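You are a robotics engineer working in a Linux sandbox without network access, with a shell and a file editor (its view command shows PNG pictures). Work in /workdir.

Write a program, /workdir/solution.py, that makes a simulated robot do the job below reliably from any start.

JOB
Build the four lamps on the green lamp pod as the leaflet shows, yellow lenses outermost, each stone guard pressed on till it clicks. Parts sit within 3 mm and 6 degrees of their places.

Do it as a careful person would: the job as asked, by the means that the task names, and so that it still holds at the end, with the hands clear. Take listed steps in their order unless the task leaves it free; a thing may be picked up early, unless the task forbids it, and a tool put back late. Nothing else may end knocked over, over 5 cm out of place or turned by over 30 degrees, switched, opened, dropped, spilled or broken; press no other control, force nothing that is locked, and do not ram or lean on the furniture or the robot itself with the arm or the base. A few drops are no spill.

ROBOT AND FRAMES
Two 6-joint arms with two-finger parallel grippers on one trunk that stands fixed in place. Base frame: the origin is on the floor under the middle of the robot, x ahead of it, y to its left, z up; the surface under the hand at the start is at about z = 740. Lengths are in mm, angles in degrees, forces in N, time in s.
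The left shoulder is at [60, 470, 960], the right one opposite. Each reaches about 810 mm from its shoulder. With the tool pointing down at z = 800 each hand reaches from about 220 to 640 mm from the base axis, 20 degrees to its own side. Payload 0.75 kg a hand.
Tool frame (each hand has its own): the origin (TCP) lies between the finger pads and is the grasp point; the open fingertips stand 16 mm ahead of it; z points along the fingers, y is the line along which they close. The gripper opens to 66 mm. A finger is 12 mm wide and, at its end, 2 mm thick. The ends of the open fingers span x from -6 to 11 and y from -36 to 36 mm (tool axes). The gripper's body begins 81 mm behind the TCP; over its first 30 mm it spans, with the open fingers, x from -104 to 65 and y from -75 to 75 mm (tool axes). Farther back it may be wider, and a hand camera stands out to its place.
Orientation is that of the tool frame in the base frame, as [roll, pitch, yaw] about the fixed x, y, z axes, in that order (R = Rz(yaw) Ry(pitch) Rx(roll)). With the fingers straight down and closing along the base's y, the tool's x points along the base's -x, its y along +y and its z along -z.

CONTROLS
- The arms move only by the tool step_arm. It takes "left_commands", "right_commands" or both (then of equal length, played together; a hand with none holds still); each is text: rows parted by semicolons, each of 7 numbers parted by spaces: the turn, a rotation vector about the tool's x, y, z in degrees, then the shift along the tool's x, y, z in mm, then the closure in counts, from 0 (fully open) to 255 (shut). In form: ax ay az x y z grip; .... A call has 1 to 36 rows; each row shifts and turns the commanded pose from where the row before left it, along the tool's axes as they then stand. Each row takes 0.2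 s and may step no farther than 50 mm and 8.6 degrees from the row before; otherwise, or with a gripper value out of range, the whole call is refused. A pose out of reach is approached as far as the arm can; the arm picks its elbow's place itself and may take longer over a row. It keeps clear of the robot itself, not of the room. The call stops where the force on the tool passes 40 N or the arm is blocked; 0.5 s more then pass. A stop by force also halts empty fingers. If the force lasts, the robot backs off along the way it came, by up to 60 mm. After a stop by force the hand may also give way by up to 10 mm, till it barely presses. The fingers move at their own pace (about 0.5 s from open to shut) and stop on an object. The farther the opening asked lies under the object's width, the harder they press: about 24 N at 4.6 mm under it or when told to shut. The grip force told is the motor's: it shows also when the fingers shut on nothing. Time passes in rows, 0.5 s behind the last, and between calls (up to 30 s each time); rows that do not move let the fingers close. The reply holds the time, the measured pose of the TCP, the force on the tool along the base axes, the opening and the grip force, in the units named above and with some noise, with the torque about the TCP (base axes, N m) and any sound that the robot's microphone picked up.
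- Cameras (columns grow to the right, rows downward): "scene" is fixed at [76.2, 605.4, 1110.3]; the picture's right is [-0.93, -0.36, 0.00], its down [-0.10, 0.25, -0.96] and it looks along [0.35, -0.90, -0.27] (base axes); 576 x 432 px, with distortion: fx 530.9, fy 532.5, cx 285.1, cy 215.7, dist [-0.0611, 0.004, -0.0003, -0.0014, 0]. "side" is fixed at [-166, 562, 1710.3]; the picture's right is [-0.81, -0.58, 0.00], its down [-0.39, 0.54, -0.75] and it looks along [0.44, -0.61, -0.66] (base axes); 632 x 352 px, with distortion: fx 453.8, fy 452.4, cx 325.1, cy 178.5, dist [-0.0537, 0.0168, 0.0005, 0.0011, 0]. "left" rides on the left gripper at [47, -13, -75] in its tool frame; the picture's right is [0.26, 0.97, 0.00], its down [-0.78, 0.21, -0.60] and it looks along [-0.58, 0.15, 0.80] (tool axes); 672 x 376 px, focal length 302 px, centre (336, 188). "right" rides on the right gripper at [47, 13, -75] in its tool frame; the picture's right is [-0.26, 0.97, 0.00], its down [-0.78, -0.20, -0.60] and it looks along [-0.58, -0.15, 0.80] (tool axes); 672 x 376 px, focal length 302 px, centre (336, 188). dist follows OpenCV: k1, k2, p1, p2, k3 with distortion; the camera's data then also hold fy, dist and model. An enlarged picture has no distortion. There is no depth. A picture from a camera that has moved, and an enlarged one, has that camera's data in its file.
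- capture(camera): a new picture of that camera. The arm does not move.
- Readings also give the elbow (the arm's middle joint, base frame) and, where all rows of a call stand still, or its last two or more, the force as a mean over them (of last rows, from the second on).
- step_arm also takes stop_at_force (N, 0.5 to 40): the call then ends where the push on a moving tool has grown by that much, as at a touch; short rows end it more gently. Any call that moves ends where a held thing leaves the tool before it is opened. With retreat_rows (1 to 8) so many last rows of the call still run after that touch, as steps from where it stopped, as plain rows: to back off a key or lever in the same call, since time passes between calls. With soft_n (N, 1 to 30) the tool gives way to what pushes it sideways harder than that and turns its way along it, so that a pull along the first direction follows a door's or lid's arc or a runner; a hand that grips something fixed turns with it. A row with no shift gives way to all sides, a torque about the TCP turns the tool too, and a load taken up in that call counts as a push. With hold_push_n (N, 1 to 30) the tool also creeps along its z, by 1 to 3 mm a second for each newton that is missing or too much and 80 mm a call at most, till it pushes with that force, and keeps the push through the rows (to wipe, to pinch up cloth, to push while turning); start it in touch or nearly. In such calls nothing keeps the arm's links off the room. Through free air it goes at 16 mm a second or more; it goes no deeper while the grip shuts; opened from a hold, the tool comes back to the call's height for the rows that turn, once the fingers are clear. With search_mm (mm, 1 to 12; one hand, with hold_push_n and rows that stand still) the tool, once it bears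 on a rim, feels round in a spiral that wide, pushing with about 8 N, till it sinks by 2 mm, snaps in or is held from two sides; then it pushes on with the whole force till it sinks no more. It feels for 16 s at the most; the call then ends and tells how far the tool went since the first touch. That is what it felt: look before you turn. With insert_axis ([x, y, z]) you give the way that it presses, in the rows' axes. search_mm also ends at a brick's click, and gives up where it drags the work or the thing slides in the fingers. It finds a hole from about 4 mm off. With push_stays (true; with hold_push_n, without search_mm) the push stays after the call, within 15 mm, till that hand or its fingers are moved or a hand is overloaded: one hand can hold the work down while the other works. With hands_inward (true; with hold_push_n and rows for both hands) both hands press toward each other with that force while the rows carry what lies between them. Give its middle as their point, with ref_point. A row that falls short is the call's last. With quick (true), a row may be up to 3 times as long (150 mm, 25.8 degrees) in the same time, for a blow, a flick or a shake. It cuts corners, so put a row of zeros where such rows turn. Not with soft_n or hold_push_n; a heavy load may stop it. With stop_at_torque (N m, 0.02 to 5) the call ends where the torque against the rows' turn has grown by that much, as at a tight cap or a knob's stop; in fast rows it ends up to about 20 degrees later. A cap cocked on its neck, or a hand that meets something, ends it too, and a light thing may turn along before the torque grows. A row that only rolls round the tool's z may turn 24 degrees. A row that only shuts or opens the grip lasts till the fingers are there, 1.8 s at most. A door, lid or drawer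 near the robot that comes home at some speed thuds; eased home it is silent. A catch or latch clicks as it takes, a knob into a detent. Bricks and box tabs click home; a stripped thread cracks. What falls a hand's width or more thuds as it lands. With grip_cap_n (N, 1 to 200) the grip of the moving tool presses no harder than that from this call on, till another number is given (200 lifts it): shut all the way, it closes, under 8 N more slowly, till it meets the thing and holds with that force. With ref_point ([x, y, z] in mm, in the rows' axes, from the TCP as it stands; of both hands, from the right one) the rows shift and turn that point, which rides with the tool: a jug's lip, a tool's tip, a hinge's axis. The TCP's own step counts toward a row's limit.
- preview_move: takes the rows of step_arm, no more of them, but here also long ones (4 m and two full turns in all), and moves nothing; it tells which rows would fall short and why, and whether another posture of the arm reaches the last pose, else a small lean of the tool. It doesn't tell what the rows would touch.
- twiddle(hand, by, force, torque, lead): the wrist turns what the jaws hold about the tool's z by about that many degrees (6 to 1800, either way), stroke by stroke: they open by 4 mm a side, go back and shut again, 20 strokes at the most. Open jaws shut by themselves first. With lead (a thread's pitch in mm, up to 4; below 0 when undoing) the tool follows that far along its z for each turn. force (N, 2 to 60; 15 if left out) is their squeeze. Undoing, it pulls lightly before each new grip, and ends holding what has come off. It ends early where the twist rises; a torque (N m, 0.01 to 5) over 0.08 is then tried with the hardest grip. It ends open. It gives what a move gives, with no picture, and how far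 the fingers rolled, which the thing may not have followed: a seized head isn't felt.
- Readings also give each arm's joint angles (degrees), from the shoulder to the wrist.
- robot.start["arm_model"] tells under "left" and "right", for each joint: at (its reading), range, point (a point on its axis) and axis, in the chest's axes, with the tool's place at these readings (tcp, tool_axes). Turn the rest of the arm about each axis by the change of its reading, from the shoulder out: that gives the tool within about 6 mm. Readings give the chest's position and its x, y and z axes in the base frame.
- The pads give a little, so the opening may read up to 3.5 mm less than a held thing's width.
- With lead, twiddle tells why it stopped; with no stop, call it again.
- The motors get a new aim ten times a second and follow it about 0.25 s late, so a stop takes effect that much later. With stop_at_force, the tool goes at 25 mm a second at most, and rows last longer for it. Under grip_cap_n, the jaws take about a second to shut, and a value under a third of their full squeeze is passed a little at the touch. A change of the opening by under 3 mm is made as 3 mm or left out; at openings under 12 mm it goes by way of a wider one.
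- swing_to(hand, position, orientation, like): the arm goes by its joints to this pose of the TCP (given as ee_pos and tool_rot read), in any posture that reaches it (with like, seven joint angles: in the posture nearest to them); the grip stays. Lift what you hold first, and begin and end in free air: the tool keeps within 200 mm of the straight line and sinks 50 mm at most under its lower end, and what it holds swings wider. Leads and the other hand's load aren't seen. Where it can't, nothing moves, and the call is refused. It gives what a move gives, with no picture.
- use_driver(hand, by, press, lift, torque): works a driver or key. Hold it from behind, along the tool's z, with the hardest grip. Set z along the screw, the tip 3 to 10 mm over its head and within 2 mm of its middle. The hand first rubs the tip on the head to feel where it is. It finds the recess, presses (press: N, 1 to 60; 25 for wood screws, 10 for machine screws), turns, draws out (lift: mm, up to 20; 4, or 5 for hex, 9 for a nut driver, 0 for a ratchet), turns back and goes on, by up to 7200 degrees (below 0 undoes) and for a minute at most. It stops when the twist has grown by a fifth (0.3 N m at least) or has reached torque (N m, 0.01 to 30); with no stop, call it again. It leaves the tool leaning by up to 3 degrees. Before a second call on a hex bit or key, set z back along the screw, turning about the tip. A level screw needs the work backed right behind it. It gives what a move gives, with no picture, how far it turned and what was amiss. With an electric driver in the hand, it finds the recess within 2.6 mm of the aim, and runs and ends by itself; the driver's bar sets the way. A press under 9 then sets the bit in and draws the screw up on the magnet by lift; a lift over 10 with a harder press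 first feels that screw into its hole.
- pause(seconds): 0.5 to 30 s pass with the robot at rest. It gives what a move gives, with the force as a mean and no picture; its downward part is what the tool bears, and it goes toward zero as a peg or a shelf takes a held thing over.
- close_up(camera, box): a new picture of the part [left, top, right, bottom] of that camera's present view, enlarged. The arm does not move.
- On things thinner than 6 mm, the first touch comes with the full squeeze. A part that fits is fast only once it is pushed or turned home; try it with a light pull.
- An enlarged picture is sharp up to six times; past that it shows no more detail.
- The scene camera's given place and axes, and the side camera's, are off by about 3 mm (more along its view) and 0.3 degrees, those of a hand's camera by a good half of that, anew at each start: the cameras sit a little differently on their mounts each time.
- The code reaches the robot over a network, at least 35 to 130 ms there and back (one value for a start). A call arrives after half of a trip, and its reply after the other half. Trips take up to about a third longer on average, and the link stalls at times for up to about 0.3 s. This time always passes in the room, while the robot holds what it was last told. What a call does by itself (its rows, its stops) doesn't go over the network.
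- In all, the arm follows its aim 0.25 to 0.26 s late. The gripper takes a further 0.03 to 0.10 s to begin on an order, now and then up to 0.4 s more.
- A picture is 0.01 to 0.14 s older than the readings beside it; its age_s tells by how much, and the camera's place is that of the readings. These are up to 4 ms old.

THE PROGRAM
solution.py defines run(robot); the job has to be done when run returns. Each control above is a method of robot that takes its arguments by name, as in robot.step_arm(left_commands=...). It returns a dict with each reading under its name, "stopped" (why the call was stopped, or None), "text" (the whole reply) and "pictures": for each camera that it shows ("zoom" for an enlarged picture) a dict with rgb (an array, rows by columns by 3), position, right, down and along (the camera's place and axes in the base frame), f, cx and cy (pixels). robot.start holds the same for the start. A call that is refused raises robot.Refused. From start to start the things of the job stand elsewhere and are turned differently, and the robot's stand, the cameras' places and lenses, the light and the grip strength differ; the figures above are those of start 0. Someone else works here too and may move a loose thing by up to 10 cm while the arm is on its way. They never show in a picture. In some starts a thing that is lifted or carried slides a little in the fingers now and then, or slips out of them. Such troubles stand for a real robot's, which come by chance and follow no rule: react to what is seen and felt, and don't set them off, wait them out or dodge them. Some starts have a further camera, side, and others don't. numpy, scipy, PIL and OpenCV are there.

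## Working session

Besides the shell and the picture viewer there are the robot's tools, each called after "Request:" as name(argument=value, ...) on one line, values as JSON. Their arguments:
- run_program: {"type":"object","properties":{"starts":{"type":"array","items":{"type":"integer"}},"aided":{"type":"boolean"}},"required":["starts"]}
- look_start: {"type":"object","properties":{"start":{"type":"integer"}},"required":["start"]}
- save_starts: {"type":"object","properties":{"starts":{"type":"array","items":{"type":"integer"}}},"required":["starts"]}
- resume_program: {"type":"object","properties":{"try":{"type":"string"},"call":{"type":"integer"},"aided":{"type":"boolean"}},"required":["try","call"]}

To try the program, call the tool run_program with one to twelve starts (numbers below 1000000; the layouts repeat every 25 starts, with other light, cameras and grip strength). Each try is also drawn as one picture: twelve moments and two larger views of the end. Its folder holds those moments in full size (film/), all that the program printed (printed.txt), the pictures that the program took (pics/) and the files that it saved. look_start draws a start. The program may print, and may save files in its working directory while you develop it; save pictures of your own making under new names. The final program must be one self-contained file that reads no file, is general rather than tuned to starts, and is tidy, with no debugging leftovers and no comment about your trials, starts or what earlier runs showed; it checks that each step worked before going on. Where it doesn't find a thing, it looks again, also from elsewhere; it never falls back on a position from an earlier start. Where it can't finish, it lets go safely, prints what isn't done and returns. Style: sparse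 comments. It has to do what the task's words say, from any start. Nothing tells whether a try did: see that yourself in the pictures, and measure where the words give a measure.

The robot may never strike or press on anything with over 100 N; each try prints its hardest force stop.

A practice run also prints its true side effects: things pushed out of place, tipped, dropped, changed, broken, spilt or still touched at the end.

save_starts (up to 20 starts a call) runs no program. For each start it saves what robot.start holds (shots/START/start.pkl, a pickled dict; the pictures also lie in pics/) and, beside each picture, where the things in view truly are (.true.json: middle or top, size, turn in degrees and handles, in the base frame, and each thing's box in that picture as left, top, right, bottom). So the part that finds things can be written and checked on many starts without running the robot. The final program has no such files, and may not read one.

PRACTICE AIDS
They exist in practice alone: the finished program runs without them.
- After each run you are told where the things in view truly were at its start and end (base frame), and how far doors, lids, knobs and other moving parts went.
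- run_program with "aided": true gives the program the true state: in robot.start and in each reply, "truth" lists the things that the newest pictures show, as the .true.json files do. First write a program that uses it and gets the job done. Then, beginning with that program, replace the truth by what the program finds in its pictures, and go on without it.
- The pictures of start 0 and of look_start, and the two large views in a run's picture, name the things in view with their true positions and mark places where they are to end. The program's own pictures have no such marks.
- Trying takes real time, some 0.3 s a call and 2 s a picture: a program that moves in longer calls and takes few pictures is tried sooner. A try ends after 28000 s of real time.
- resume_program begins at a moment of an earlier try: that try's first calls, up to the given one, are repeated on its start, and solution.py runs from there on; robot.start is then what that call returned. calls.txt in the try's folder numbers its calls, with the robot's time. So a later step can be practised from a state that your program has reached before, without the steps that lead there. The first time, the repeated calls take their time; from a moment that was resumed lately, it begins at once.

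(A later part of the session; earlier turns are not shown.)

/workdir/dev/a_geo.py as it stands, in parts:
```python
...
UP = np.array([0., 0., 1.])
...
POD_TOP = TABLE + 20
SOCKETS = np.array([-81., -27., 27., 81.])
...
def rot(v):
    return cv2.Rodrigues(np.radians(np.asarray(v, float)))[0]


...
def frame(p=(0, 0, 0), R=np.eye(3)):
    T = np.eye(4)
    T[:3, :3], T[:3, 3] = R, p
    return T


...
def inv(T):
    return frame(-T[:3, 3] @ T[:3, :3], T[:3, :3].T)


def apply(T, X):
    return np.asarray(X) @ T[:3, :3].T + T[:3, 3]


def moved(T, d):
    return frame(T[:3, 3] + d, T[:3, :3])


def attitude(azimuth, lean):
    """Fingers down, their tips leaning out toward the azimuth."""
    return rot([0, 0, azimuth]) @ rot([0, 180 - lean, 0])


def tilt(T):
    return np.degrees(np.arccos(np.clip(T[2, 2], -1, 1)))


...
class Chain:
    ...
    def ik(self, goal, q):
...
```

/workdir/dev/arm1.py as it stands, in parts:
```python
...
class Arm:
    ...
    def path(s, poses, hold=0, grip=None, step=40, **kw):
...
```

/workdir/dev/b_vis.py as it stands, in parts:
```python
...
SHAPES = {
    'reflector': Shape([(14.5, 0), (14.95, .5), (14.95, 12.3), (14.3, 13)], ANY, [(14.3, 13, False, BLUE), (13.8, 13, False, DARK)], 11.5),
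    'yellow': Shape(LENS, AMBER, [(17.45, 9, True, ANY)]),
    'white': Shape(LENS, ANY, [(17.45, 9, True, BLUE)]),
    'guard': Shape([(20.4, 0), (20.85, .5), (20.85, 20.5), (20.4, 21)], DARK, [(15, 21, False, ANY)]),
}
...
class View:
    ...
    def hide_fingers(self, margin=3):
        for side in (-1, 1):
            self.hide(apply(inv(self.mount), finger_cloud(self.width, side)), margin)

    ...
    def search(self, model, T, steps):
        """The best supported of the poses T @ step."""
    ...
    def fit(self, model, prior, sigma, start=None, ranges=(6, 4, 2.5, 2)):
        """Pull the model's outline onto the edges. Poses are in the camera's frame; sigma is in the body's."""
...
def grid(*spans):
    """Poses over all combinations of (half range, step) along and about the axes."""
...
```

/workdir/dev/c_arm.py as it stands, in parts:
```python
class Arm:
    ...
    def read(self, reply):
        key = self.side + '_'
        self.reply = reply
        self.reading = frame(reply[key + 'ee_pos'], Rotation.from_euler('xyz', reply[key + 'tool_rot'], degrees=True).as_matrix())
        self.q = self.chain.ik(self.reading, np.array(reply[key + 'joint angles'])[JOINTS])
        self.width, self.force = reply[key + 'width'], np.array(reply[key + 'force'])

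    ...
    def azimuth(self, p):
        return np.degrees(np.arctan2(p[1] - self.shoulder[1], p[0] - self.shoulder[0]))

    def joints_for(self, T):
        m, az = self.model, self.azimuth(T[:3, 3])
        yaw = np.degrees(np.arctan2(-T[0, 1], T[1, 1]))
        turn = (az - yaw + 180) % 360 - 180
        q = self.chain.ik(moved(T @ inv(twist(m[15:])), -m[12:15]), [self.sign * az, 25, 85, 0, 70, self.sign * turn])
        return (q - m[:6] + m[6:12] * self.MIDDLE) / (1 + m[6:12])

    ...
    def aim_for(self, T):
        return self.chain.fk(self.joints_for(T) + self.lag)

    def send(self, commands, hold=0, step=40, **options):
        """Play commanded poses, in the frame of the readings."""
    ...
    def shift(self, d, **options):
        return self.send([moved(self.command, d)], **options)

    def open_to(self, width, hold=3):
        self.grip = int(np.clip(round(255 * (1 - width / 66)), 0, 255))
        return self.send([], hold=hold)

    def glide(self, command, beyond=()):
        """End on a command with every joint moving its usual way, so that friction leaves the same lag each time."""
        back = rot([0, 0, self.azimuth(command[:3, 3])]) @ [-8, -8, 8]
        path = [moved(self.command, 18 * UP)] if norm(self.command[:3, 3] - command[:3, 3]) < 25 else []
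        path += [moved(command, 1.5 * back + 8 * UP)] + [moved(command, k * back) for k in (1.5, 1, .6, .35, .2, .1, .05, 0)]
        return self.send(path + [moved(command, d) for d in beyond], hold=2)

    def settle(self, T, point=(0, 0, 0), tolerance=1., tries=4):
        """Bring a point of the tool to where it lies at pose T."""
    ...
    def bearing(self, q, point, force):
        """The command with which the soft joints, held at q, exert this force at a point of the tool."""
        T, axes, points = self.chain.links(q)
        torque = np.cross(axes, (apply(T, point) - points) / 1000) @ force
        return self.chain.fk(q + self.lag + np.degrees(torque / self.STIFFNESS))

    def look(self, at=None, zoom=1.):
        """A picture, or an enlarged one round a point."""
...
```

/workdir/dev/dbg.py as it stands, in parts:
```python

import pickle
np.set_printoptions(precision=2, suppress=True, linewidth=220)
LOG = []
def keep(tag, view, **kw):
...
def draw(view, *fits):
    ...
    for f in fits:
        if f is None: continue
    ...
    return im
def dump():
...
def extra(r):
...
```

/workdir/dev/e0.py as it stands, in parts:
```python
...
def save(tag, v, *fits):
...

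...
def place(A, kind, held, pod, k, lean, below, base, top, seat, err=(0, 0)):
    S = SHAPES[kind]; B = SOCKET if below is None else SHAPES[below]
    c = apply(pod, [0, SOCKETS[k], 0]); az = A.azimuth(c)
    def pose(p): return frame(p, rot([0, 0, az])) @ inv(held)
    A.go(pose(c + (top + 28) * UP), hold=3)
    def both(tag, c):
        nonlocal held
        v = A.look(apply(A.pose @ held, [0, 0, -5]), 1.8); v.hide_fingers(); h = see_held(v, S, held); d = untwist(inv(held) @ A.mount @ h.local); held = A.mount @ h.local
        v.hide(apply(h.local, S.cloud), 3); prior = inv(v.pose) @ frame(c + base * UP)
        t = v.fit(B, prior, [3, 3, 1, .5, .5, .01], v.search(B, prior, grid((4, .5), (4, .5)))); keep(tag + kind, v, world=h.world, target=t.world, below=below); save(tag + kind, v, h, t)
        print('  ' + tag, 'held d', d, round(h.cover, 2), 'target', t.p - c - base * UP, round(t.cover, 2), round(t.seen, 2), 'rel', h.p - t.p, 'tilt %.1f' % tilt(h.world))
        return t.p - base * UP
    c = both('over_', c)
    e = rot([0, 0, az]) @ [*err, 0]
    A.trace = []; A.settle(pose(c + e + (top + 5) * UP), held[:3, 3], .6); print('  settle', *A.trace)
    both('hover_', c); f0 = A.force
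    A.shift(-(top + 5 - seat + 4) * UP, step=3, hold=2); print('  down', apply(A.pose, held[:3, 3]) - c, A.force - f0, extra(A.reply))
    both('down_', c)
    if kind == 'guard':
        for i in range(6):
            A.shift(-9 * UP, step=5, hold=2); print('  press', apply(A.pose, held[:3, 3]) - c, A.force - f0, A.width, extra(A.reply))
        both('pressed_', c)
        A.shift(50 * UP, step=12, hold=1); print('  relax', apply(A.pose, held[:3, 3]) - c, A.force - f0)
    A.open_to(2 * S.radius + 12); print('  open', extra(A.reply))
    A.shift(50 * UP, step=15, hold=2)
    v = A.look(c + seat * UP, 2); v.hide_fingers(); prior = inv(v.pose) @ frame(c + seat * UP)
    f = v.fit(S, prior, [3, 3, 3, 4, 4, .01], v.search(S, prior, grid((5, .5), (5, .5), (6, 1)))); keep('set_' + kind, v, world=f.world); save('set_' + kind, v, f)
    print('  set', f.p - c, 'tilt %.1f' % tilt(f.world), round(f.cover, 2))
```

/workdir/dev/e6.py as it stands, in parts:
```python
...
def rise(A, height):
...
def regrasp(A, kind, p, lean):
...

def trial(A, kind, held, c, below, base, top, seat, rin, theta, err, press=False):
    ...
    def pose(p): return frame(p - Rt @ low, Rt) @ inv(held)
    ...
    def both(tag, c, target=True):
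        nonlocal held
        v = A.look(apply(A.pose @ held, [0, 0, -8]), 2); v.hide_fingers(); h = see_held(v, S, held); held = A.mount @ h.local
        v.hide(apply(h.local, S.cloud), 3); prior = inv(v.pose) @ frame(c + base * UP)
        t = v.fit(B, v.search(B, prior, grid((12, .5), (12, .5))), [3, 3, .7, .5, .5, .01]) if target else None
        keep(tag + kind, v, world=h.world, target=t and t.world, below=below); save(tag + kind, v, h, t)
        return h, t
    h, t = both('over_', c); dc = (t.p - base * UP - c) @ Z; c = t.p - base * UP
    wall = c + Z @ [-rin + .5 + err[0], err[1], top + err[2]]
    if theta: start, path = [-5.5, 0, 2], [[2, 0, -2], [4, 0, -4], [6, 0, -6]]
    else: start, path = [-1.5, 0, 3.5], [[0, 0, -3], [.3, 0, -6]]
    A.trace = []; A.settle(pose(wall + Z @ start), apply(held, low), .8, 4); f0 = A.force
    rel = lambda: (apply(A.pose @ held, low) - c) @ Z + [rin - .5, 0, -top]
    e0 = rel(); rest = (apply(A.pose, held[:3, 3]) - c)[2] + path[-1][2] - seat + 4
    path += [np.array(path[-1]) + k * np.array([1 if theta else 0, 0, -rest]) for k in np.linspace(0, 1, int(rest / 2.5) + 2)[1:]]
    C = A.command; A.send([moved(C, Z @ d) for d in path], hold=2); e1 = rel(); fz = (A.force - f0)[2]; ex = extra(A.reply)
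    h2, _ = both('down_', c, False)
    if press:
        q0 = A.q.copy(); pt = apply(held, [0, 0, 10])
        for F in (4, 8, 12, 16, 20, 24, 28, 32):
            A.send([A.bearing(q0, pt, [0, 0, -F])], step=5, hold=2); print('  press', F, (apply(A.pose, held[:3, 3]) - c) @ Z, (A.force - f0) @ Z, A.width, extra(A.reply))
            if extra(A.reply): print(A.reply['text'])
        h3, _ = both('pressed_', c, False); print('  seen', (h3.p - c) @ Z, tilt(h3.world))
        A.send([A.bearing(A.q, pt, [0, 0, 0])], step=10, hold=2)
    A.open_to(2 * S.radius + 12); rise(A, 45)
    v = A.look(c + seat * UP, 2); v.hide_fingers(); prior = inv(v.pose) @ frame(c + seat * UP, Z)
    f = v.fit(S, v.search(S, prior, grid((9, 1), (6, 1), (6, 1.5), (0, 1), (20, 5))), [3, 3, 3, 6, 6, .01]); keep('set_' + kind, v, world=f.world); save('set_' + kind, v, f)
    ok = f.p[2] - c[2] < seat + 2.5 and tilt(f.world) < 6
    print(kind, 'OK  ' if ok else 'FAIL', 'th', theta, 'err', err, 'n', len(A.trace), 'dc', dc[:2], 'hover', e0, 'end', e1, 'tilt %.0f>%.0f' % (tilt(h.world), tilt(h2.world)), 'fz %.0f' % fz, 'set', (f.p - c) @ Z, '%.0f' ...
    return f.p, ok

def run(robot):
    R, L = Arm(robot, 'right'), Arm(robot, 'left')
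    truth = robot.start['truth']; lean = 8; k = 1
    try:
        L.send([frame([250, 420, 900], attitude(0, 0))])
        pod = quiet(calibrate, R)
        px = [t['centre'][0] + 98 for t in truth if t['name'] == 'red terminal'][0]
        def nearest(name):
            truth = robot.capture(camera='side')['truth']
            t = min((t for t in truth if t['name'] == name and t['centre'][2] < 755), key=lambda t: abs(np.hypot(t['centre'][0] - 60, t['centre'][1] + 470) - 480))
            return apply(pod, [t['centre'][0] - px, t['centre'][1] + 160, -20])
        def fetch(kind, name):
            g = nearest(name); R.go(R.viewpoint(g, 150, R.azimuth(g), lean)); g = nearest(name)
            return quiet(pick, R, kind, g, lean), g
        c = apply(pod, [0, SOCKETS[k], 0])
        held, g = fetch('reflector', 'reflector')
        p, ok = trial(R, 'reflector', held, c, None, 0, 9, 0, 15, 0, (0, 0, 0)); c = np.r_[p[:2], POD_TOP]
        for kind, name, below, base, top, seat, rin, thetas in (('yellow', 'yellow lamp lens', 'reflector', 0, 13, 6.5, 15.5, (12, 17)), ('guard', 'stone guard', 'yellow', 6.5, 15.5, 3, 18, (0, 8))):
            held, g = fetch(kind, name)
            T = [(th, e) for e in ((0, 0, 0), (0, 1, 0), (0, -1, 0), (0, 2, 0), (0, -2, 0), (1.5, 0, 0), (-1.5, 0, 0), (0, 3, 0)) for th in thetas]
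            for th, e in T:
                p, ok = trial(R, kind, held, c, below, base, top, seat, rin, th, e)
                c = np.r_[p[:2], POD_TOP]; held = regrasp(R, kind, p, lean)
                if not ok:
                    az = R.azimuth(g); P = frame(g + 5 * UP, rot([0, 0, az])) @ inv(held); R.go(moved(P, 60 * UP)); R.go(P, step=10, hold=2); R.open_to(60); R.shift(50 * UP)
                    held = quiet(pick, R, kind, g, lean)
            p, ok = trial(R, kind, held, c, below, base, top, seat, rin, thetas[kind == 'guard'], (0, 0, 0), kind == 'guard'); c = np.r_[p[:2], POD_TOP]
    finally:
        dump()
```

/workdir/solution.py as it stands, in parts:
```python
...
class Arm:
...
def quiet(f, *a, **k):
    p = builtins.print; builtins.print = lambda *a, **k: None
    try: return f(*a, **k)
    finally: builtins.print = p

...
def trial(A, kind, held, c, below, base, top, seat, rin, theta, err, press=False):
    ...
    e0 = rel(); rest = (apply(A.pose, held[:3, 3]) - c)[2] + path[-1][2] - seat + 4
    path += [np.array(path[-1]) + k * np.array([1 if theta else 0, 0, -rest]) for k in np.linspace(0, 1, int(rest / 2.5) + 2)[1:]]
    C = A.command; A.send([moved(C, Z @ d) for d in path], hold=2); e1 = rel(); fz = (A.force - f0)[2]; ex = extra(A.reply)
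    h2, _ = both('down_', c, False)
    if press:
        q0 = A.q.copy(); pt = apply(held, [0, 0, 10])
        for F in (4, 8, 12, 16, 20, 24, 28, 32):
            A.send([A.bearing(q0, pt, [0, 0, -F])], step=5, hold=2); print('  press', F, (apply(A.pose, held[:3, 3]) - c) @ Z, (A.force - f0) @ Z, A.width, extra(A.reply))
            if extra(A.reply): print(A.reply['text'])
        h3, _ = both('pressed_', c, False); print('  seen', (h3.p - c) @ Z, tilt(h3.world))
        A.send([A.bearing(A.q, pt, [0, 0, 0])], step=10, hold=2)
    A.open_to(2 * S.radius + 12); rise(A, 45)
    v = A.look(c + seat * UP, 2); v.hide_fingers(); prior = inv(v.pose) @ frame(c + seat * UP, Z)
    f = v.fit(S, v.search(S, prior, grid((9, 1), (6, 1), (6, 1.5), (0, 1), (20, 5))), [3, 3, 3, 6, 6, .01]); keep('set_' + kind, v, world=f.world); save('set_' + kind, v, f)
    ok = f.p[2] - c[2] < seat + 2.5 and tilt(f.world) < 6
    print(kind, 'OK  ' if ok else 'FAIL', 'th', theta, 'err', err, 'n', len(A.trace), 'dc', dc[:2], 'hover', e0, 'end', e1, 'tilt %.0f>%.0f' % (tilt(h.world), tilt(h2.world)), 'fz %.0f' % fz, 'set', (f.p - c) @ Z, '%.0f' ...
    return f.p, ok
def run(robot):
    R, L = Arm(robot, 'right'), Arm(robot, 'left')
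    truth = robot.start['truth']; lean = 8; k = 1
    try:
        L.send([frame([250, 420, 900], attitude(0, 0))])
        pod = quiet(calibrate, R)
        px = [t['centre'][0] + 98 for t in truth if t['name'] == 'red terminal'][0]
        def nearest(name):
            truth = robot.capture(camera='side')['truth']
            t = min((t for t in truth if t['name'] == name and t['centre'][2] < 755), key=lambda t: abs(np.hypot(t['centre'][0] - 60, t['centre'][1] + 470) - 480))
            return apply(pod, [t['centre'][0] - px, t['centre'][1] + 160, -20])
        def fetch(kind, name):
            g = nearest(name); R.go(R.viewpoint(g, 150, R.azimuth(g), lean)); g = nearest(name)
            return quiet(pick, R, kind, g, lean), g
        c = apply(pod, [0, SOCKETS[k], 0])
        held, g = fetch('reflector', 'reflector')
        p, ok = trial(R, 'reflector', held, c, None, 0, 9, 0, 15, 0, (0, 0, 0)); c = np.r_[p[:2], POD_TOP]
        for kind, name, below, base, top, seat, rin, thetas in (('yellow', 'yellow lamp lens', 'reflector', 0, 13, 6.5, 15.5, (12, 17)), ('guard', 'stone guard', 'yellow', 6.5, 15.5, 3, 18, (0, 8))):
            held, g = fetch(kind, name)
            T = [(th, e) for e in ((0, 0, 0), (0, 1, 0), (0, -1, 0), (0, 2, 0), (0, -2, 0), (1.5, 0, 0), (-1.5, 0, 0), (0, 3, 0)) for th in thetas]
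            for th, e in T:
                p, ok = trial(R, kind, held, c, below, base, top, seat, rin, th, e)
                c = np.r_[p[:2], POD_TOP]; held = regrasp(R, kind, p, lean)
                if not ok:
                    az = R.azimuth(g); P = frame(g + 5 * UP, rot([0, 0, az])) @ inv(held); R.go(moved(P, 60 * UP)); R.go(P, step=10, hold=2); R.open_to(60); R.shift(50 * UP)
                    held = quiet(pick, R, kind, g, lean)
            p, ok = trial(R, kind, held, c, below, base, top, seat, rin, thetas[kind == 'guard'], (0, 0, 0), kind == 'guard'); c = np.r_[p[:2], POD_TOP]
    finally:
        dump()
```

View /workdir/tmp/a.png

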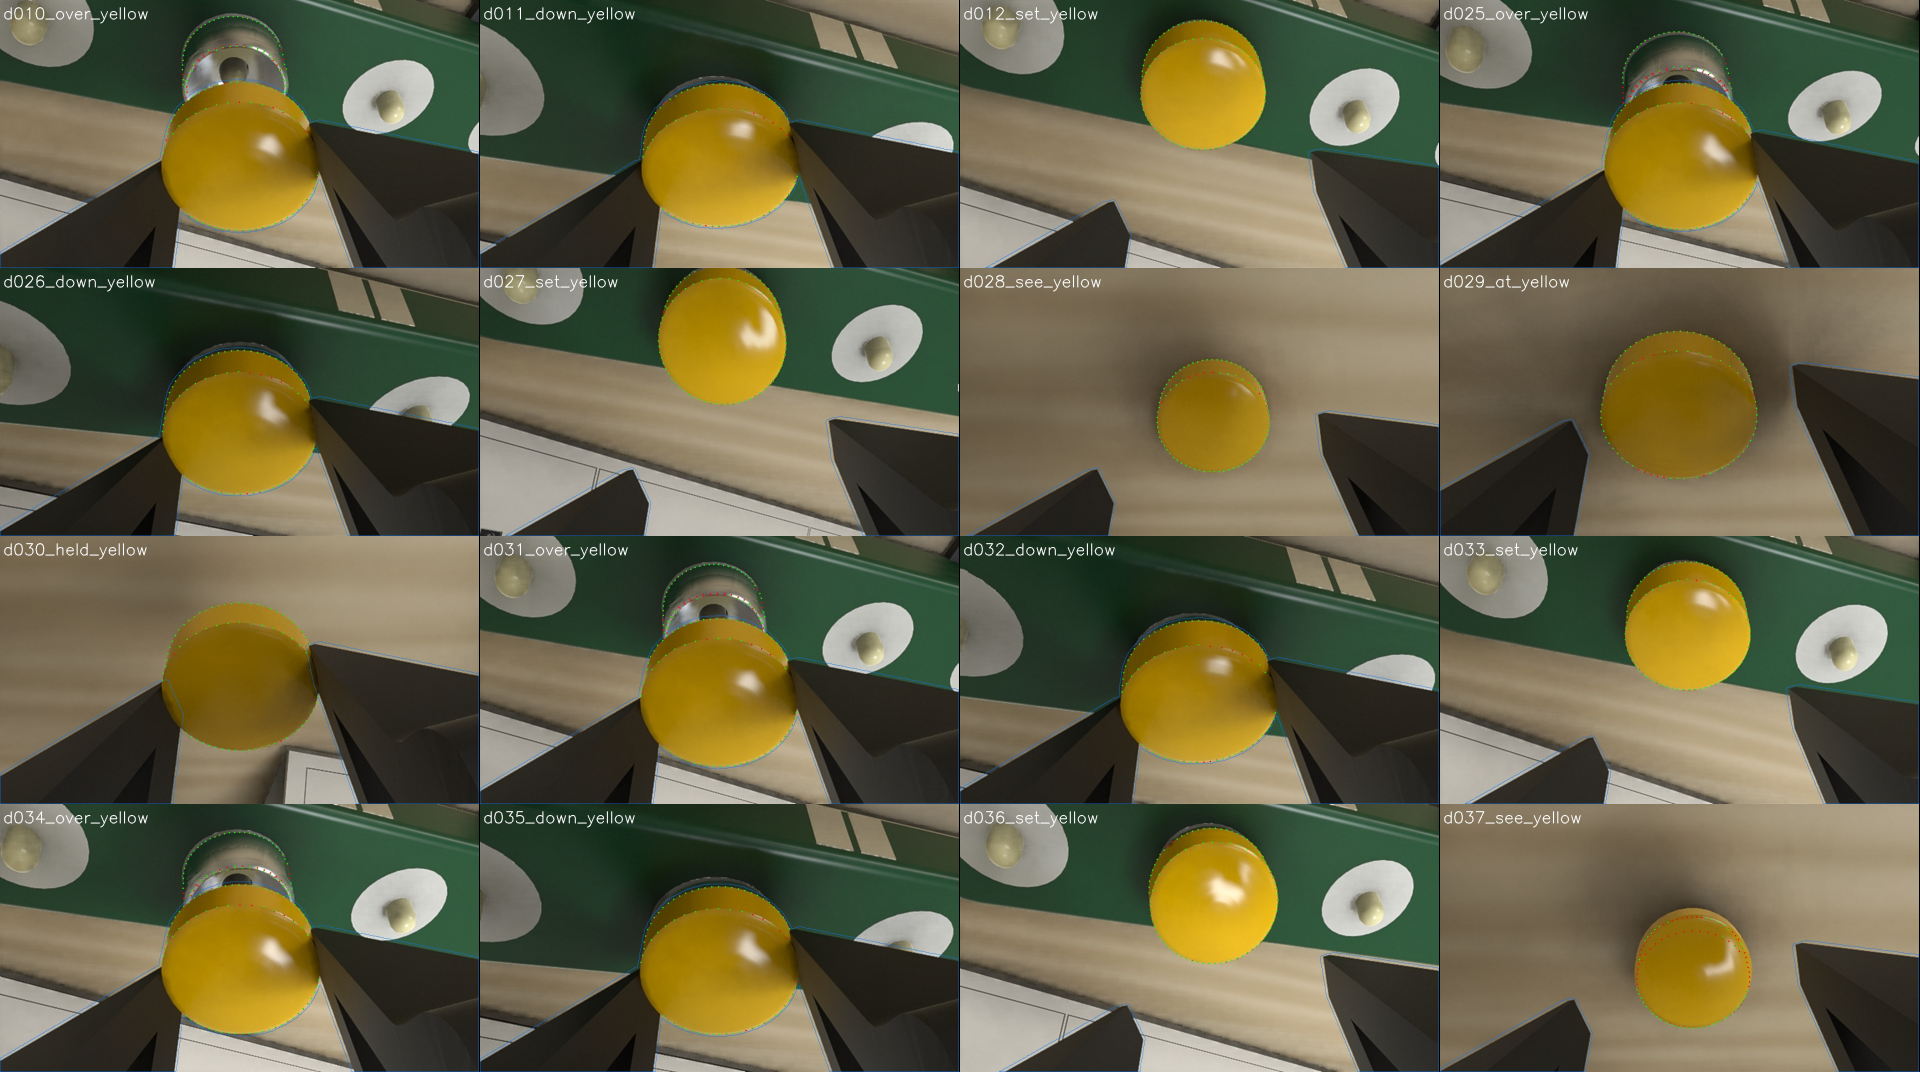

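```bash
cd /workdir; python - <<'E'
s=open('dev/e6.py').read()
a=s.index("    wall = c + Z"); b=s.index("    h2, _ = both('down_'")
s=s[:a]+'''    wall = c + Z @ [-rin + .5 + err[0], err[1], top + err[2]]
    rel = lambda: (apply(A.pose @ held, low) - wall) @ Z
    if theta: path = [[-11, -3, 10], [-7, -1, 4], [-3.5, 0, -.5], [.3, 0, -4.3], [1, 0, -8]]
    else: path = [[-7, -3, 12], [-3.5, -1, 7], [-1.8, 0, 4], [-.7, 0, 1.5], [0, 0, -2], [0, 0, -5]]
    A.glide(A.aim_for(pose(wall + Z @ path[0]))); tr = [rel() - path[0]]; f0 = A.force
    for p in path[1:]:
        d = p - rel(); d[2] = max(d[2], -6); A.shift(Z @ d, step=3, hold=1); tr.append(rel() - p)
    pt = held[:3, 3]; fs = []
    for i in range(8):
        left = (apply(A.pose, pt) - c)[2] - seat; fs.append((A.force - f0)[2])
        if left < 0 or fs[-1] > 7: break
        A.shift(Z @ [-.3 - .5 * max(rel()[0] - 1.5, 0), 0, -min(left + 1.5, 4)], step=3, hold=1)
    e0 = np.array(tr).T; e1 = rel(); fz = (A.force - f0)[2]; ex = extra(A.reply)
    print('   x', e0[0], 'y', e0[1], 'z', e0[2], 'f', np.array(fs))
'''+s[b:]
s=s.replace("'n', len(A.trace), 'dc', dc[:2], 'hover', e0,","'dc', dc[:2],")
s=s.replace("(12, 17))","(12,))").replace("(0, 3, 0))","(0, 0, 1.5), (0, 0, -1.5))")
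a=s.index("                c = np.r_[p[:2], POD_TOP]; held = regrasp"); b=s.index("            p, ok = trial(R, kind, held, c, below, base, top, seat, rin, thetas[")
s=s[:a]+'''                if not ok:
                    p, ok = tamp(R, kind, p, seat)
                    if not ok: return
                c = np.r_[p[:2], POD_TOP]; held = regrasp(R, kind, p, lean)
'''+s[b:]
s=s.replace("def run(robot):",'''def tamp(A, kind, p, seat):
    S = SHAPES[kind]; az = A.azimuth(p); Z = rot([0, 0, az]); R = attitude(az, 10); tip = np.array([3, 0, 15.7])
    A.open_to(0 if kind != 'guard' else 33)
    A.settle(frame(p + (S.height + 6) * UP - R @ tip, R), tip, 1); f0 = A.force
    for i in range(8):
        A.shift(Z @ [-.3, 0, -3.5], step=3, hold=1); print('    tamp', (apply(A.pose, tip) - p) @ Z, (A.force - f0)[2], extra(A.reply) or '')
        if (A.force - f0)[2] > 7: break
    rise(A, 45); A.open_to(50); c = np.r_[p[:2], POD_TOP]
    v = A.look(c + seat * UP, 2); v.hide_fingers(); prior = inv(v.pose) @ frame(c + seat * UP, Z)
    f = v.fit(S, v.search(S, prior, grid((9, 1), (6, 1), (6, 1.5), (0, 1), (20, 5))), [3, 3, 3, 6, 6, .01]); save('tamped_' + kind, v, f)
    print('    tamped', (f.p - c) @ Z, '%.0f' % tilt(f.world), f.cover)
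    return f.p, f.p[2] - c[2] < seat + 2.5 and tilt(f.world) < 6

def run(robot):''')
open('dev/e7.py','w').write(s)
E
cat dev/a_geo.py dev/b_vis.py dev/c_arm.py dev/dbg.py dev/e0.py dev/e7.py > solution.py
```

```text
(no output)
```

Request:
run_program(starts=[4], aided=true)

```text
start 4: the program ran to its end; ended at 525 s after 381 calls; force stops 0; side effects: none; picture: runs/016_start4/film.png
truly, at the start (base frame, mm): reflector middle [382.0, 39.0, 746.0], turned 91.0 degrees; yellow lamp lens middle [503.0, -363.0, 746.0], turned 85.0 degrees; reflector middle [336.0, -185.0, 746.0], turned 91.0 degrees; white lamp lens middle [254.0, -165.0, 746.0], turned -104.0 degrees; reflector middle [313.0, 82.0, 746.0], turned -53.0 degrees; white lamp lens middle [351.0, -41.0, 746.0], turned -151.0 degrees; reflector middle [357.0, -390.0, 746.0], turned -179.0 degrees; yellow lamp lens middle [436.0, -6.0, 746.0], turned 171.0 degrees; stone guard middle [406.0, -134.0, 750.0], turned -66.0 degrees; stone guard middle [374.0, -303.0, 750.0], turned -12.0 degrees; stone guard middle [436.0, -224.0, 750.0], turned 84.0 degrees; stone guard middle [300.0, -413.0, 750.0], turned -94.0 degrees; red terminal middle [417.0, 145.0, 767.0], turned -90.0 degrees; black terminal middle [463.0, 145.0, 767.0], turned -90.0 degrees; lamp pod middle [515.0, -160.0, 755.0], turned -90.0 degrees; terminal board middle [462.0, 145.0, 746.0], turned -90.0 degrees
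truly, at the end (base frame, mm): reflector middle [382.0, 39.0, 746.0], turned 91.0 degrees; yellow lamp lens middle [553.0, -134.0, 774.0], turned 109.0 degrees; reflector middle [540.0, -127.0, 766.0], turned 92.0 degrees; white lamp lens middle [254.0, -165.0, 746.0], turned -104.0 degrees; reflector middle [313.0, 82.0, 746.0], turned -53.0 degrees; white lamp lens middle [351.0, -41.0, 746.0], turned -151.0 degrees; reflector middle [357.0, -390.0, 746.0], turned -179.0 degrees; yellow lamp lens middle [436.0, -6.0, 746.0], turned 171.0 degrees; stone guard middle [554.0, -135.0, 778.0], turned -68.0 degrees; stone guard middle [374.0, -303.0, 750.0], turned -12.0 degrees; stone guard middle [436.0, -224.0, 750.0], turned 84.0 degrees; stone guard middle [300.0, -413.0, 750.0], turned -94.0 degrees; lamp pod middle [536.0, -100.0, 755.0], turned -81.0 degrees; leaflet middle [730.0, -163.0, 873.0], turned -106.0 degrees; cell strap middle [325.0, 340.0, 749.0], turned -90.0 degrees; green cell middle [405.0, 407.0, 759.0], turned -90.0 degrees
 -0.77  0.38  0.3 ] y [ 0.46  0.59 -0.25  0.6   0.61] z [ 1.61  0.88 -0.79  1.56  1.06] f [2.4 3.4 4.4 4.8 3.9]
yellow OK   th 12 err (0, 0, -1.5) dc [0.55 1.73] end [ 5.55  0.53 -9.3 ] tilt 11>6 fz 4 set [4.06 0.9  5.73] 1 cov 0.96 0.65 0.99 
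   x [-1.23  0.59 -1.35  0.1  -0.34] y [ 0.06  0.88 -0.08  0.2   0.2 ] z [ 1.49  1.56 -1.07  0.55  0.19] f [1.2 3.9 4.3 5.6]
yellow OK   th 12 err (0, 0, 0) dc [-0.46  0.54] end [  4.72   0.39 -10.19] tilt 11>4 fz 6 set [2.72 0.45 6.54] 1 cov 0.95 0.72 1.00 
   x [ 0.55  0.07  0.42 -0.95  0.11  1.02] y [ 1.79  0.53 -0.65  0.14  0.27  0.06] z [-2.52  0.07  0.36  0.02 -0.68  1.86] f [1.6 0.4 0.9 1.7]
guard OK   th 0 err (0, 0, 0) dc [0.05 0.12] end [  2.84   0.23 -12.79] tilt 0>1 fz 2 set [2.13 1.16 0.71] 0 cov 0.75 1.00 0.62 
   x [-1.89  0.   -0.32 -0.23  0.45] y [0.18 0.3  0.35 0.52 0.86] z [ 0.67  0.55 -0.43  0.13  0.05] f [1.6 0.9 2.  0.5 3.8]
guard OK   th 8 err (0, 0, 0) dc [-0.63  1.82] end [  4.89   1.26 -16.54] tilt 6>7 fz 4 set [2.54 4.85 0.7 ] 0 cov 0.85 1.00 0.66 
   x [ 1.51 -1.68  0.89 -0.62 -0.39  0.83] y [ 1.17 -0.36  0.11  0.2   0.51  0.13] z [-0.54  0.03  0.05  0.12  0.12  2.05] f [ 2.8  1.  -0.6  3.7  4.1]
guard OK   th 0 err (0, 1, 0) dc [-0.4   2.39] end [  2.26   0.06 -15.59] tilt 0>1 fz 4 set [2.35 1.58 0.6 ] 0 cov 0.82 1.00 0.60 
   x [-1.4  -0.07 -0.09 -0.    0.12] y [ 0.2  -0.44 -0.11 -0.02 -0.19] z [-0.3   0.18  0.57  0.43  0.05] f [1.4 1.3 1.  1.  2.5]
guard OK   th 8 err (0, 1, 0) dc [-0.61  2.08] end [  3.56   0.2  -15.33] tilt 7>9 fz 2 set [1.42 0.41 0.47] 0 cov 0.87 1.00 0.65 
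   x [ 0.19  0.31 -0.23  0.26  1.09  1.57] y [ 0.84 -0.19  0.02  0.36  0.37  0.33] z [ 0.6  -0.21 -0.28  0.12  2.28  1.38] f [-0.3  0.5  4.2  2.8  5.1]
guard OK   th 0 err (0, -1, 0) dc [2.85 0.01] end [  0.77   1.44 -14.78] tilt 0>5 fz 5 set [-0.52  0.71  0.41] 0 cov 0.79 0.24 0.66 
   x [-1.81 -0.41  0.51 -0.2   1.72] y [ 0.36 -0.23 -0.06 -0.18 -0.37] z [ 0.26 -0.06 -0.    0.99  4.49] f [6.7 5.8 6.3 8.5]
guard FAIL th 8 err (0, -1, 0) dc [ 4.83 -9.59] end [ 7.31 -0.58 -6.62] tilt 6>1 fz 8 set [ 7.22 -0.06  3.17] 10 cov 0.82 0.00 0.21 
    tamp [ 0.94  0.37 22.58] 1.0 
    tamp [ 2.35  0.81 22.  ] 1.2000000000000002 
    tamp [ 3.14  0.65 21.31] 1.6 
    tamp [ 3.42  0.8  17.82] 2.3000000000000003 
    tamp [ 4.63  0.65 17.21] 4.4 
    tamp [ 5.9   0.72 16.64] 5.699999999999999 
    tamp [ 8.32  1.36 16.17] 5.800000000000001 
    tamp [ 8.95  1.31 15.88] 9.2 
    tamped [-1.74 -0.79  3.12] 14 0.20388349514563106
```

```bash
cd /workdir; cat runs/016_start4/printed.txt
```

```text
   x [ 0.47 -0.35 -1.07  0.66  0.33  0.51] y [ 1.45  0.81 -0.25  0.47  0.69  0.4 ] z [-1.77 -0.06  0.17 -0.26  0.14 -0.05] f [0.8 1.5 1.2]
reflector OK   th 0 err (0, 0, 0) dc [ 0.39 -0.28] end [ 2.82  0.7  -9.55] tilt 0>0 fz 1 set [2.58 1.09 0.08] 0 cov 0.75 1.00 0.64 
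   x [-1.27  0.68 -1.29  0.05 -0.23] y [-0.94 -0.42  0.54  0.48  0.25] z [-1.   -1.04  0.77 -0.15  0.37] f [2.2 2.4 3.9 4.7]
yellow OK   th 12 err (0, 0, 0) dc [ 0.76 -0.42] end [  5.61   0.58 -10.14] tilt 12>1 fz 5 set [3.67 1.06 6.97] 1 cov 0.92 0.75 0.99 
   x [-0.77  0.55 -0.16  0.9   0.8 ] y [ 0.53  0.46 -0.33 -0.05 -0.17] z [ 0.58 -0.03 -0.12  0.73  0.15] f [1.8 2.4 3.3 2.8]
yellow OK   th 12 err (0, 1, 0) dc [0.16 1.29] end [  4.72   0.22 -10.05] tilt 11>6 fz 3 set [2.49 1.04 5.75] 1 cov 0.94 0.58 1.00 
   x [-0.44  1.28 -0.44  0.13 -0.54] y [ 0.53  0.31  0.01 -0.04  0.39] z [ 1.32  0.7   0.03 -0.5   0.21] f [0.  2.9 3.6 3.3 4. ]
yellow OK   th 12 err (0, -1, 0) dc [1.44 1.06] end [  4.99   0.62 -10.6 ] tilt 11>3 fz 4 set [2.65 0.26 6.28] 0 cov 0.96 0.63 0.99 
   x [-1.31  0.29 -0.3   0.39  0.8 ] y [-0.7   0.48  0.05  0.12 -0.29] z [ 0.81  1.27 -0.61  0.34  1.42] f [2.  4.  4.4 5.7 3.7]
yellow OK   th 12 err (0, 2, 0) dc [-0.83  2.3 ] end [  6.    -0.05 -10.8 ] tilt 12>5 fz 4 set [4.24 2.16 6.22] 1 cov 0.92 0.82 0.98 
   x [-1.46  1.07 -0.52  0.79  0.26] y [ 0.08 -0.32 -0.61  1.11  1.08] z [ 0.56  0.82  0.55 -0.4  -0.37] f [0.  1.9 3.4 4.4 3.4]
yellow OK   th 12 err (0, -2, 0) dc [1.86 0.56] end [  5.23   1.24 -10.7 ] tilt 11>6 fz 3 set [ 3.61 -0.13  6.16] 1 cov 0.93 0.67 1.00 
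   x [-0.85 -0.37 -0.07  0.01  0.43] y [ 0.68 -0.95  0.22  0.45  0.49] z [ 0.22  0.73 -0.2   0.46 -0.3 ] f [0.2 2.7 2.9 4.8 4.1]
yellow OK   th 12 err (1.5, 0, 0) dc [-0.2   2.14] end [  6.05   0.38 -10.72] tilt 12>5 fz 4 set [5.98 0.52 5.83] 0 cov 0.93 0.80 1.00 
   x [-0.35  0.25 -0.81  0.78  0.42] y [ 0.94  0.05 -0.73  0.09  0.07] z [ 1.59  1.39 -0.67  0.97  0.28] f [1.4 5.1 5.2 5.5 4.3]
yellow OK   th 12 err (-1.5, 0, 0) dc [-0.37  0.11] end [  6.02   0.3  -10.89] tilt 11>5 fz 4 set [2.36 0.81 6.19] 1 cov 0.96 0.76 0.98 
   x [-2.09  0.19  0.16  0.5   0.4 ] y [ 0.82 -0.41 -0.    0.81  0.64] z [ 0.34  0.7   0.8  -0.61  1.69] f [0.8 3.1 5.9 6.3 5.7]
yellow OK   th 12 err (0, 0, 1.5) dc [1.24 0.44] end [  5.57   0.51 -12.06] tilt 11>3 fz 6 set [3.24 1.24 5.82] 1 cov 0.96 0.80 0.98 
   x [-1.02  0.56 -0.77  0.38  0.3 ] y [ 0.46  0.59 -0.25  0.6   0.61] z [ 1.61  0.88 -0.79  1.56  1.06] f [2.4 3.4 4.4 4.8 3.9]
yellow OK   th 12 err (0, 0, -1.5) dc [0.55 1.73] end [ 5.55  0.53 -9.3 ] tilt 11>6 fz 4 set [4.06 0.9  5.73] 1 cov 0.96 0.65 0.99 
   x [-1.23  0.59 -1.35  0.1  -0.34] y [ 0.06  0.88 -0.08  0.2   0.2 ] z [ 1.49  1.56 -1.07  0.55  0.19] f [1.2 3.9 4.3 5.6]
yellow OK   th 12 err (0, 0, 0) dc [-0.46  0.54] end [  4.72   0.39 -10.19] tilt 11>4 fz 6 set [2.72 0.45 6.54] 1 cov 0.95 0.72 1.00 
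   x [ 0.55  0.07  0.42 -0.95  0.11  1.02] y [ 1.79  0.53 -0.65  0.14  0.27  0.06] z [-2.52  0.07  0.36  0.02 -0.68  1.86] f [1.6 0.4 0.9 1.7]
guard OK   th 0 err (0, 0, 0) dc [0.05 0.12] end [  2.84   0.23 -12.79] tilt 0>1 fz 2 set [2.13 1.16 0.71] 0 cov 0.75 1.00 0.62 
   x [-1.89  0.   -0.32 -0.23  0.45] y [0.18 0.3  0.35 0.52 0.86] z [ 0.67  0.55 -0.43  0.13  0.05] f [1.6 0.9 2.  0.5 3.8]
guard OK   th 8 err (0, 0, 0) dc [-0.63  1.82] end [  4.89   1.26 -16.54] tilt 6>7 fz 4 set [2.54 4.85 0.7 ] 0 cov 0.85 1.00 0.66 
   x [ 1.51 -1.68  0.89 -0.62 -0.39  0.83] y [ 1.17 -0.36  0.11  0.2   0.51  0.13] z [-0.54  0.03  0.05  0.12  0.12  2.05] f [ 2.8  1.  -0.6  3.7  4.1]
guard OK   th 0 err (0, 1, 0) dc [-0.4   2.39] end [  2.26   0.06 -15.59] tilt 0>1 fz 4 set [2.35 1.58 0.6 ] 0 cov 0.82 1.00 0.60 
   x [-1.4  -0.07 -0.09 -0.    0.12] y [ 0.2  -0.44 -0.11 -0.02 -0.19] z [-0.3   0.18  0.57  0.43  0.05] f [1.4 1.3 1.  1.  2.5]
guard OK   th 8 err (0, 1, 0) dc [-0.61  2.08] end [  3.56   0.2  -15.33] tilt 7>9 fz 2 set [1.42 0.41 0.47] 0 cov 0.87 1.00 0.65 
   x [ 0.19  0.31 -0.23  0.26  1.09  1.57] y [ 0.84 -0.19  0.02  0.36  0.37  0.33] z [ 0.6  -0.21 -0.28  0.12  2.28  1.38] f [-0.3  0.5  4.2  2.8  5.1]
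guard OK   th 0 err (0, -1, 0) dc [2.85 0.01] end [  0.77   1.44 -14.78] tilt 0>5 fz 5 set [-0.52  0.71  0.41] 0 cov 0.79 0.24 0.66 
   x [-1.81 -0.41  0.51 -0.2   1.72] y [ 0.36 -0.23 -0.06 -0.18 -0.37] z [ 0.26 -0.06 -0.    0.99  4.49] f [6.7 5.8 6.3 8.5]
guard FAIL th 8 err (0, -1, 0) dc [ 4.83 -9.59] end [ 7.31 -0.58 -6.62] tilt 6>1 fz 8 set [ 7.22 -0.06  3.17] 10 cov 0.82 0.00 0.21 
    tamp [ 0.94  0.37 22.58] 1.0 
    tamp [ 2.35  0.81 22.  ] 1.2000000000000002 
    tamp [ 3.14  0.65 21.31] 1.6 
    tamp [ 3.42  0.8  17.82] 2.3000000000000003 
    tamp [ 4.63  0.65 17.21] 4.4 
    tamp [ 5.9   0.72 16.64] 5.699999999999999 
    tamp [ 8.32  1.36 16.17] 5.800000000000001 
    tamp [ 8.95  1.31 15.88] 9.2 
    tamped [-1.74 -0.79  3.12] 14 0.20388349514563106
```

```bash
cd /workdir; python - <<'E'
s=open('dev/e7.py').read()
a=s.index("    pt = held[:3, 3]; fs = []"); b=s.index("    e0 = np.array(tr).T")
s=s[:a]+'''    pt = apply(held, [0, 0, 5]); fs = []; goal = c + (seat + 5) * UP
    A.lag = A.chain.ik(A.command, A.q) - A.q
    for i in range(8):
        d = goal - apply(A.pose, pt); left = -d[2]; fs.append((A.force - f0)[2]); tr.append(-d @ Z)
        if left < .3 and i: break
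        d[2] = max(d[2], -4); d[:2] = np.clip(d[:2], -1, 1) * .5
        F = 4 if left < 4.5 and theta else 1.5 if left < 4.5 else 0
        A.send([A.bearing(A.joints_for(moved(A.pose, d)), pt, [0, 0, -F])], step=3, hold=1)
        if F and i and tr[-2][2] - tr[-1][2] < .4: break
'''+s[b:]
s=s.replace("[.3, 0, -4.3], [1, 0, -8]]","[.3, 0, -4.3]]").replace("[0, 0, -2], [0, 0, -5]]","[0, 0, -2]]")
s=s.replace("            if extra(A.reply): print(A.reply['text'])","            if extra(A.reply): print(A.reply['text'][-300:]); break")
a=s.index("        c = apply(pod, [0, SOCKETS[k], 0])\n        held, g"); b=s.index("    finally:")
s=s[:a]+'''        for kinds in (['reflector'] * 4, ['yellow', 'white', 'white', 'yellow'], ['guard'] * 4):
            for k in range(3):
                kind = kinds[k]; name, below, base, top, seat, rin, th = {'reflector': ('reflector', None, 0, 9, 0, 15, 0), 'yellow': ('yellow lamp lens', 'reflector', 0, 13, 6.5, 15.5, 12),
                    'white': ('white lamp lens', 'reflector', 0, 13, 6.5, 15.5, 12), 'guard': ('stone guard', ['yellow', 'white', 'white'][k], 6.5, 15.5, 0, 18, 7)}[kind]
                lean = 10
                held, g = fetch(kind, name)
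                c = apply(pod, [0, SOCKETS[k], 0]) + shift
                p, ok = trial(R, kind, held, c, below, base, top, seat, rin, th, (0, 0, 0), kind == 'guard'); shift[:2] += (p - c)[:2]; print('   pod shift', shift)
'''+s[b:]
s=s.replace("lean = 8; k = 1","lean = 8; shift = np.zeros(3)")
open('dev/e8.py','w').write(s)
E
cat dev/a_geo.py dev/b_vis.py dev/c_arm.py dev/dbg.py dev/e0.py dev/e8.py > solution.py
```

```text
(no output)
```

Request:
run_program(starts=[4], aided=true)

```text
start 4: the program crashed; ended at 19 s after 15 calls; force stops 0; side effects: none; picture: runs/017_start4/film.png
truly, at the start (base frame, mm): reflector middle [382.0, 39.0, 746.0], turned 91.0 degrees; yellow lamp lens middle [503.0, -363.0, 746.0], turned 85.0 degrees; reflector middle [336.0, -185.0, 746.0], turned 91.0 degrees; white lamp lens middle [254.0, -165.0, 746.0], turned -104.0 degrees; reflector middle [313.0, 82.0, 746.0], turned -53.0 degrees; white lamp lens middle [351.0, -41.0, 746.0], turned -151.0 degrees; reflector middle [357.0, -390.0, 746.0], turned -179.0 degrees; yellow lamp lens middle [436.0, -6.0, 746.0], turned 171.0 degrees; stone guard middle [406.0, -134.0, 750.0], turned -66.0 degrees; stone guard middle [374.0, -303.0, 750.0], turned -12.0 degrees; stone guard middle [436.0, -224.0, 750.0], turned 84.0 degrees; stone guard middle [300.0, -413.0, 750.0], turned -94.0 degrees; red terminal middle [417.0, 145.0, 767.0], turned -90.0 degrees; black terminal middle [463.0, 145.0, 767.0], turned -90.0 degrees; lamp pod middle [515.0, -160.0, 755.0], turned -90.0 degrees; terminal board middle [462.0, 145.0, 746.0], turned -90.0 degrees
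truly, at the end (base frame, mm): reflector middle [382.0, 39.0, 746.0], turned 91.0 degrees; yellow lamp lens middle [503.0, -363.0, 746.0], turned 85.0 degrees; reflector middle [336.0, -185.0, 746.0], turned 91.0 degrees; white lamp lens middle [254.0, -165.0, 746.0], turned -104.0 degrees; reflector middle [313.0, 82.0, 746.0], turned -53.0 degrees; white lamp lens middle [351.0, -41.0, 746.0], turned -151.0 degrees; reflector middle [357.0, -390.0, 746.0], turned -179.0 degrees; yellow lamp lens middle [436.0, -6.0, 746.0], turned 171.0 degrees; stone guard middle [406.0, -134.0, 750.0], turned -66.0 degrees; stone guard middle [374.0, -303.0, 750.0], turned -12.0 degrees; stone guard middle [436.0, -224.0, 750.0], turned 84.0 degrees; stone guard middle [300.0, -413.0, 750.0], turned -94.0 degrees; cell strap middle [325.0, 340.0, 749.0], turned -90.0 degrees; green cell middle [405.0, 407.0, 759.0], turned -90.0 degrees; green cell middle [405.0, 453.0, 759.0], turned -90.0 degrees; green cell middle [405.0, 361.0, 759.0], turned -90.0 degrees
Traceback (most recent call last):
  File "solution.py", line 823, in run
    c = apply(pod, [0, SOCKETS[k], 0])
                               ^
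NameError: name 'k' is not defined
```

```bash
cd /workdir; cat runs/017_start4/printed.txt
```

```text
Traceback (most recent call last):
  File "solution.py", line 823, in run
    c = apply(pod, [0, SOCKETS[k], 0])
                               ^
NameError: name 'k' is not defined
```

```bash
cd /workdir; wc -l dev/e7.py dev/e8.py; grep -n "^def \|finally" dev/e8.py; sed -n '/^def run/,$p' dev/e8.py | tail -40
```

```text
  117 dev/e7.py
  231 dev/e8.py
  348 total
2:def quiet(f, *a, **k):
5:    finally: builtins.print = p
8:def rise(A, height):
17:def see_held(v, S, held):
22:def see_pod(A, pod, lean):
27:def regrasp(A, kind, p, lean):
34:def trial(A, kind, held, c, below, base, top, seat, rin, theta, err, press=False):
80:def tamp(A, kind, p, seat):
93:def run(robot):
115:    finally: builtins.print = p
118:def rise(A, height):
127:def see_held(v, S, held):
132:def see_pod(A, pod, lean):
137:def regrasp(A, kind, p, lean):
144:def trial(A, kind, held, c, below, base, top, seat, rin, theta, err, press=False):
190:def tamp(A, kind, p, seat):
203:def run(robot):
230:    finally:
    A.open_to(0 if kind != 'guard' else 33)
    A.settle(frame(p + (S.height + 6) * UP - R @ tip, R), tip, 1); f0 = A.force
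    for i in range(8):
        A.shift(Z @ [-.3, 0, -3.5], step=3, hold=1); print('    tamp', (apply(A.pose, tip) - p) @ Z, (A.force - f0)[2], extra(A.reply) or '')
        if (A.force - f0)[2] > 7: break
    rise(A, 45); A.open_to(50); c = np.r_[p[:2], POD_TOP]
    v = A.look(c + seat * UP, 2); v.hide_fingers(); prior = inv(v.pose) @ frame(c + seat * UP, Z)
    f = v.fit(S, v.search(S, prior, grid((9, 1), (6, 1), (6, 1.5), (0, 1), (20, 5))), [3, 3, 3, 6, 6, .01]); save('tamped_' + kind, v, f)
    print('    tamped', (f.p - c) @ Z, '%.0f' % tilt(f.world), f.cover)
    return f.p, f.p[2] - c[2] < seat + 2.5 and tilt(f.world) < 6

def run(robot):
    R, L = Arm(robot, 'right'), Arm(robot, 'left')
    truth = robot.start['truth']; lean = 8; shift = np.zeros(3)
    try:
        L.send([frame([250, 420, 900], attitude(0, 0))])
        pod = quiet(calibrate, R)
        px = [t['centre'][0] + 98 for t in truth if t['name'] == 'red terminal'][0]
        def nearest(name):
            truth = robot.capture(camera='side')['truth']
            t = min((t for t in truth if t['name'] == name and t['centre'][2] < 755), key=lambda t: abs(np.hypot(t['centre'][0] - 60, t['centre'][1] + 470) - 480))
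            return apply(pod, [t['centre'][0] - px, t['centre'][1] + 160, -20])
        def fetch(kind, name):
            g = nearest(name); R.go(R.viewpoint(g, 150, R.azimuth(g), lean)); g = nearest(name)
            return quiet(pick, R, kind, g, lean), g
        c = apply(pod, [0, SOCKETS[k], 0])
        held, g = fetch('reflector', 'reflector')
        p, ok = trial(R, 'reflector', held, c, None, 0, 9, 0, 15, 0, (0, 0, 0)); c = np.r_[p[:2], POD_TOP]
        for kind, name, below, base, top, seat, rin, thetas in (('yellow', 'yellow lamp lens', 'reflector', 0, 13, 6.5, 15.5, (12,)), ('guard', 'stone guard', 'yellow', 6.5, 15.5, 3, 18, (0, 8))):
            held, g = fetch(kind, name)
            T = [(th, e) for e in ((0, 0, 0), (0, 1, 0), (0, -1, 0), (0, 2, 0), (0, -2, 0), (1.5, 0, 0), (-1.5, 0, 0), (0, 0, 1.5), (0, 0, -1.5)) for th in thetas]
            for th, e in T:
                p, ok = trial(R, kind, held, c, below, base, top, seat, rin, th, e)
                if not ok:
                    p, ok = tamp(R, kind, p, seat)
                    if not ok: return
                c = np.r_[p[:2], POD_TOP]; held = regrasp(R, kind, p, lean)
            p, ok = trial(R, kind, held, c, below, base, top, seat, rin, thetas[kind == 'guard'], (0, 0, 0), kind == 'guard'); c = np.r_[p[:2], POD_TOP]
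    finally:
        dump()
```

```bash
cd /workdir; head -114 dev/e8.py > tmp/x.py; printf '    finally:\n        dump()\n' >> tmp/x.py; mv tmp/x.py dev/e8.py; tail -14 dev/e8.py | cut -c1-150
cat dev/a_geo.py dev/b_vis.py dev/c_arm.py dev/dbg.py dev/e0.py dev/e8.py > solution.py
```

```text
            return apply(pod, [t['centre'][0] - px, t['centre'][1] + 160, -20])
        def fetch(kind, name):
            g = nearest(name); R.go(R.viewpoint(g, 150, R.azimuth(g), lean)); g = nearest(name)
            return quiet(pick, R, kind, g, lean), g
        for kinds in (['reflector'] * 4, ['yellow', 'white', 'white', 'yellow'], ['guard'] * 4):
            for k in range(3):
                kind = kinds[k]; name, below, base, top, seat, rin, th = {'reflector': ('reflector', None, 0, 9, 0, 15, 0), 'yellow': ('yellow lamp le
                    'white': ('white lamp lens', 'reflector', 0, 13, 6.5, 15.5, 12), 'guard': ('stone guard', ['yellow', 'white', 'white'][k], 6.5, 15
                lean = 10
                held, g = fetch(kind, name)
                c = apply(pod, [0, SOCKETS[k], 0]) + shift
                p, ok = trial(R, kind, held, c, below, base, top, seat, rin, th, (0, 0, 0), kind == 'guard'); shift[:2] += (p - c)[:2]; print('   pod 
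    finally:
        dump()
```

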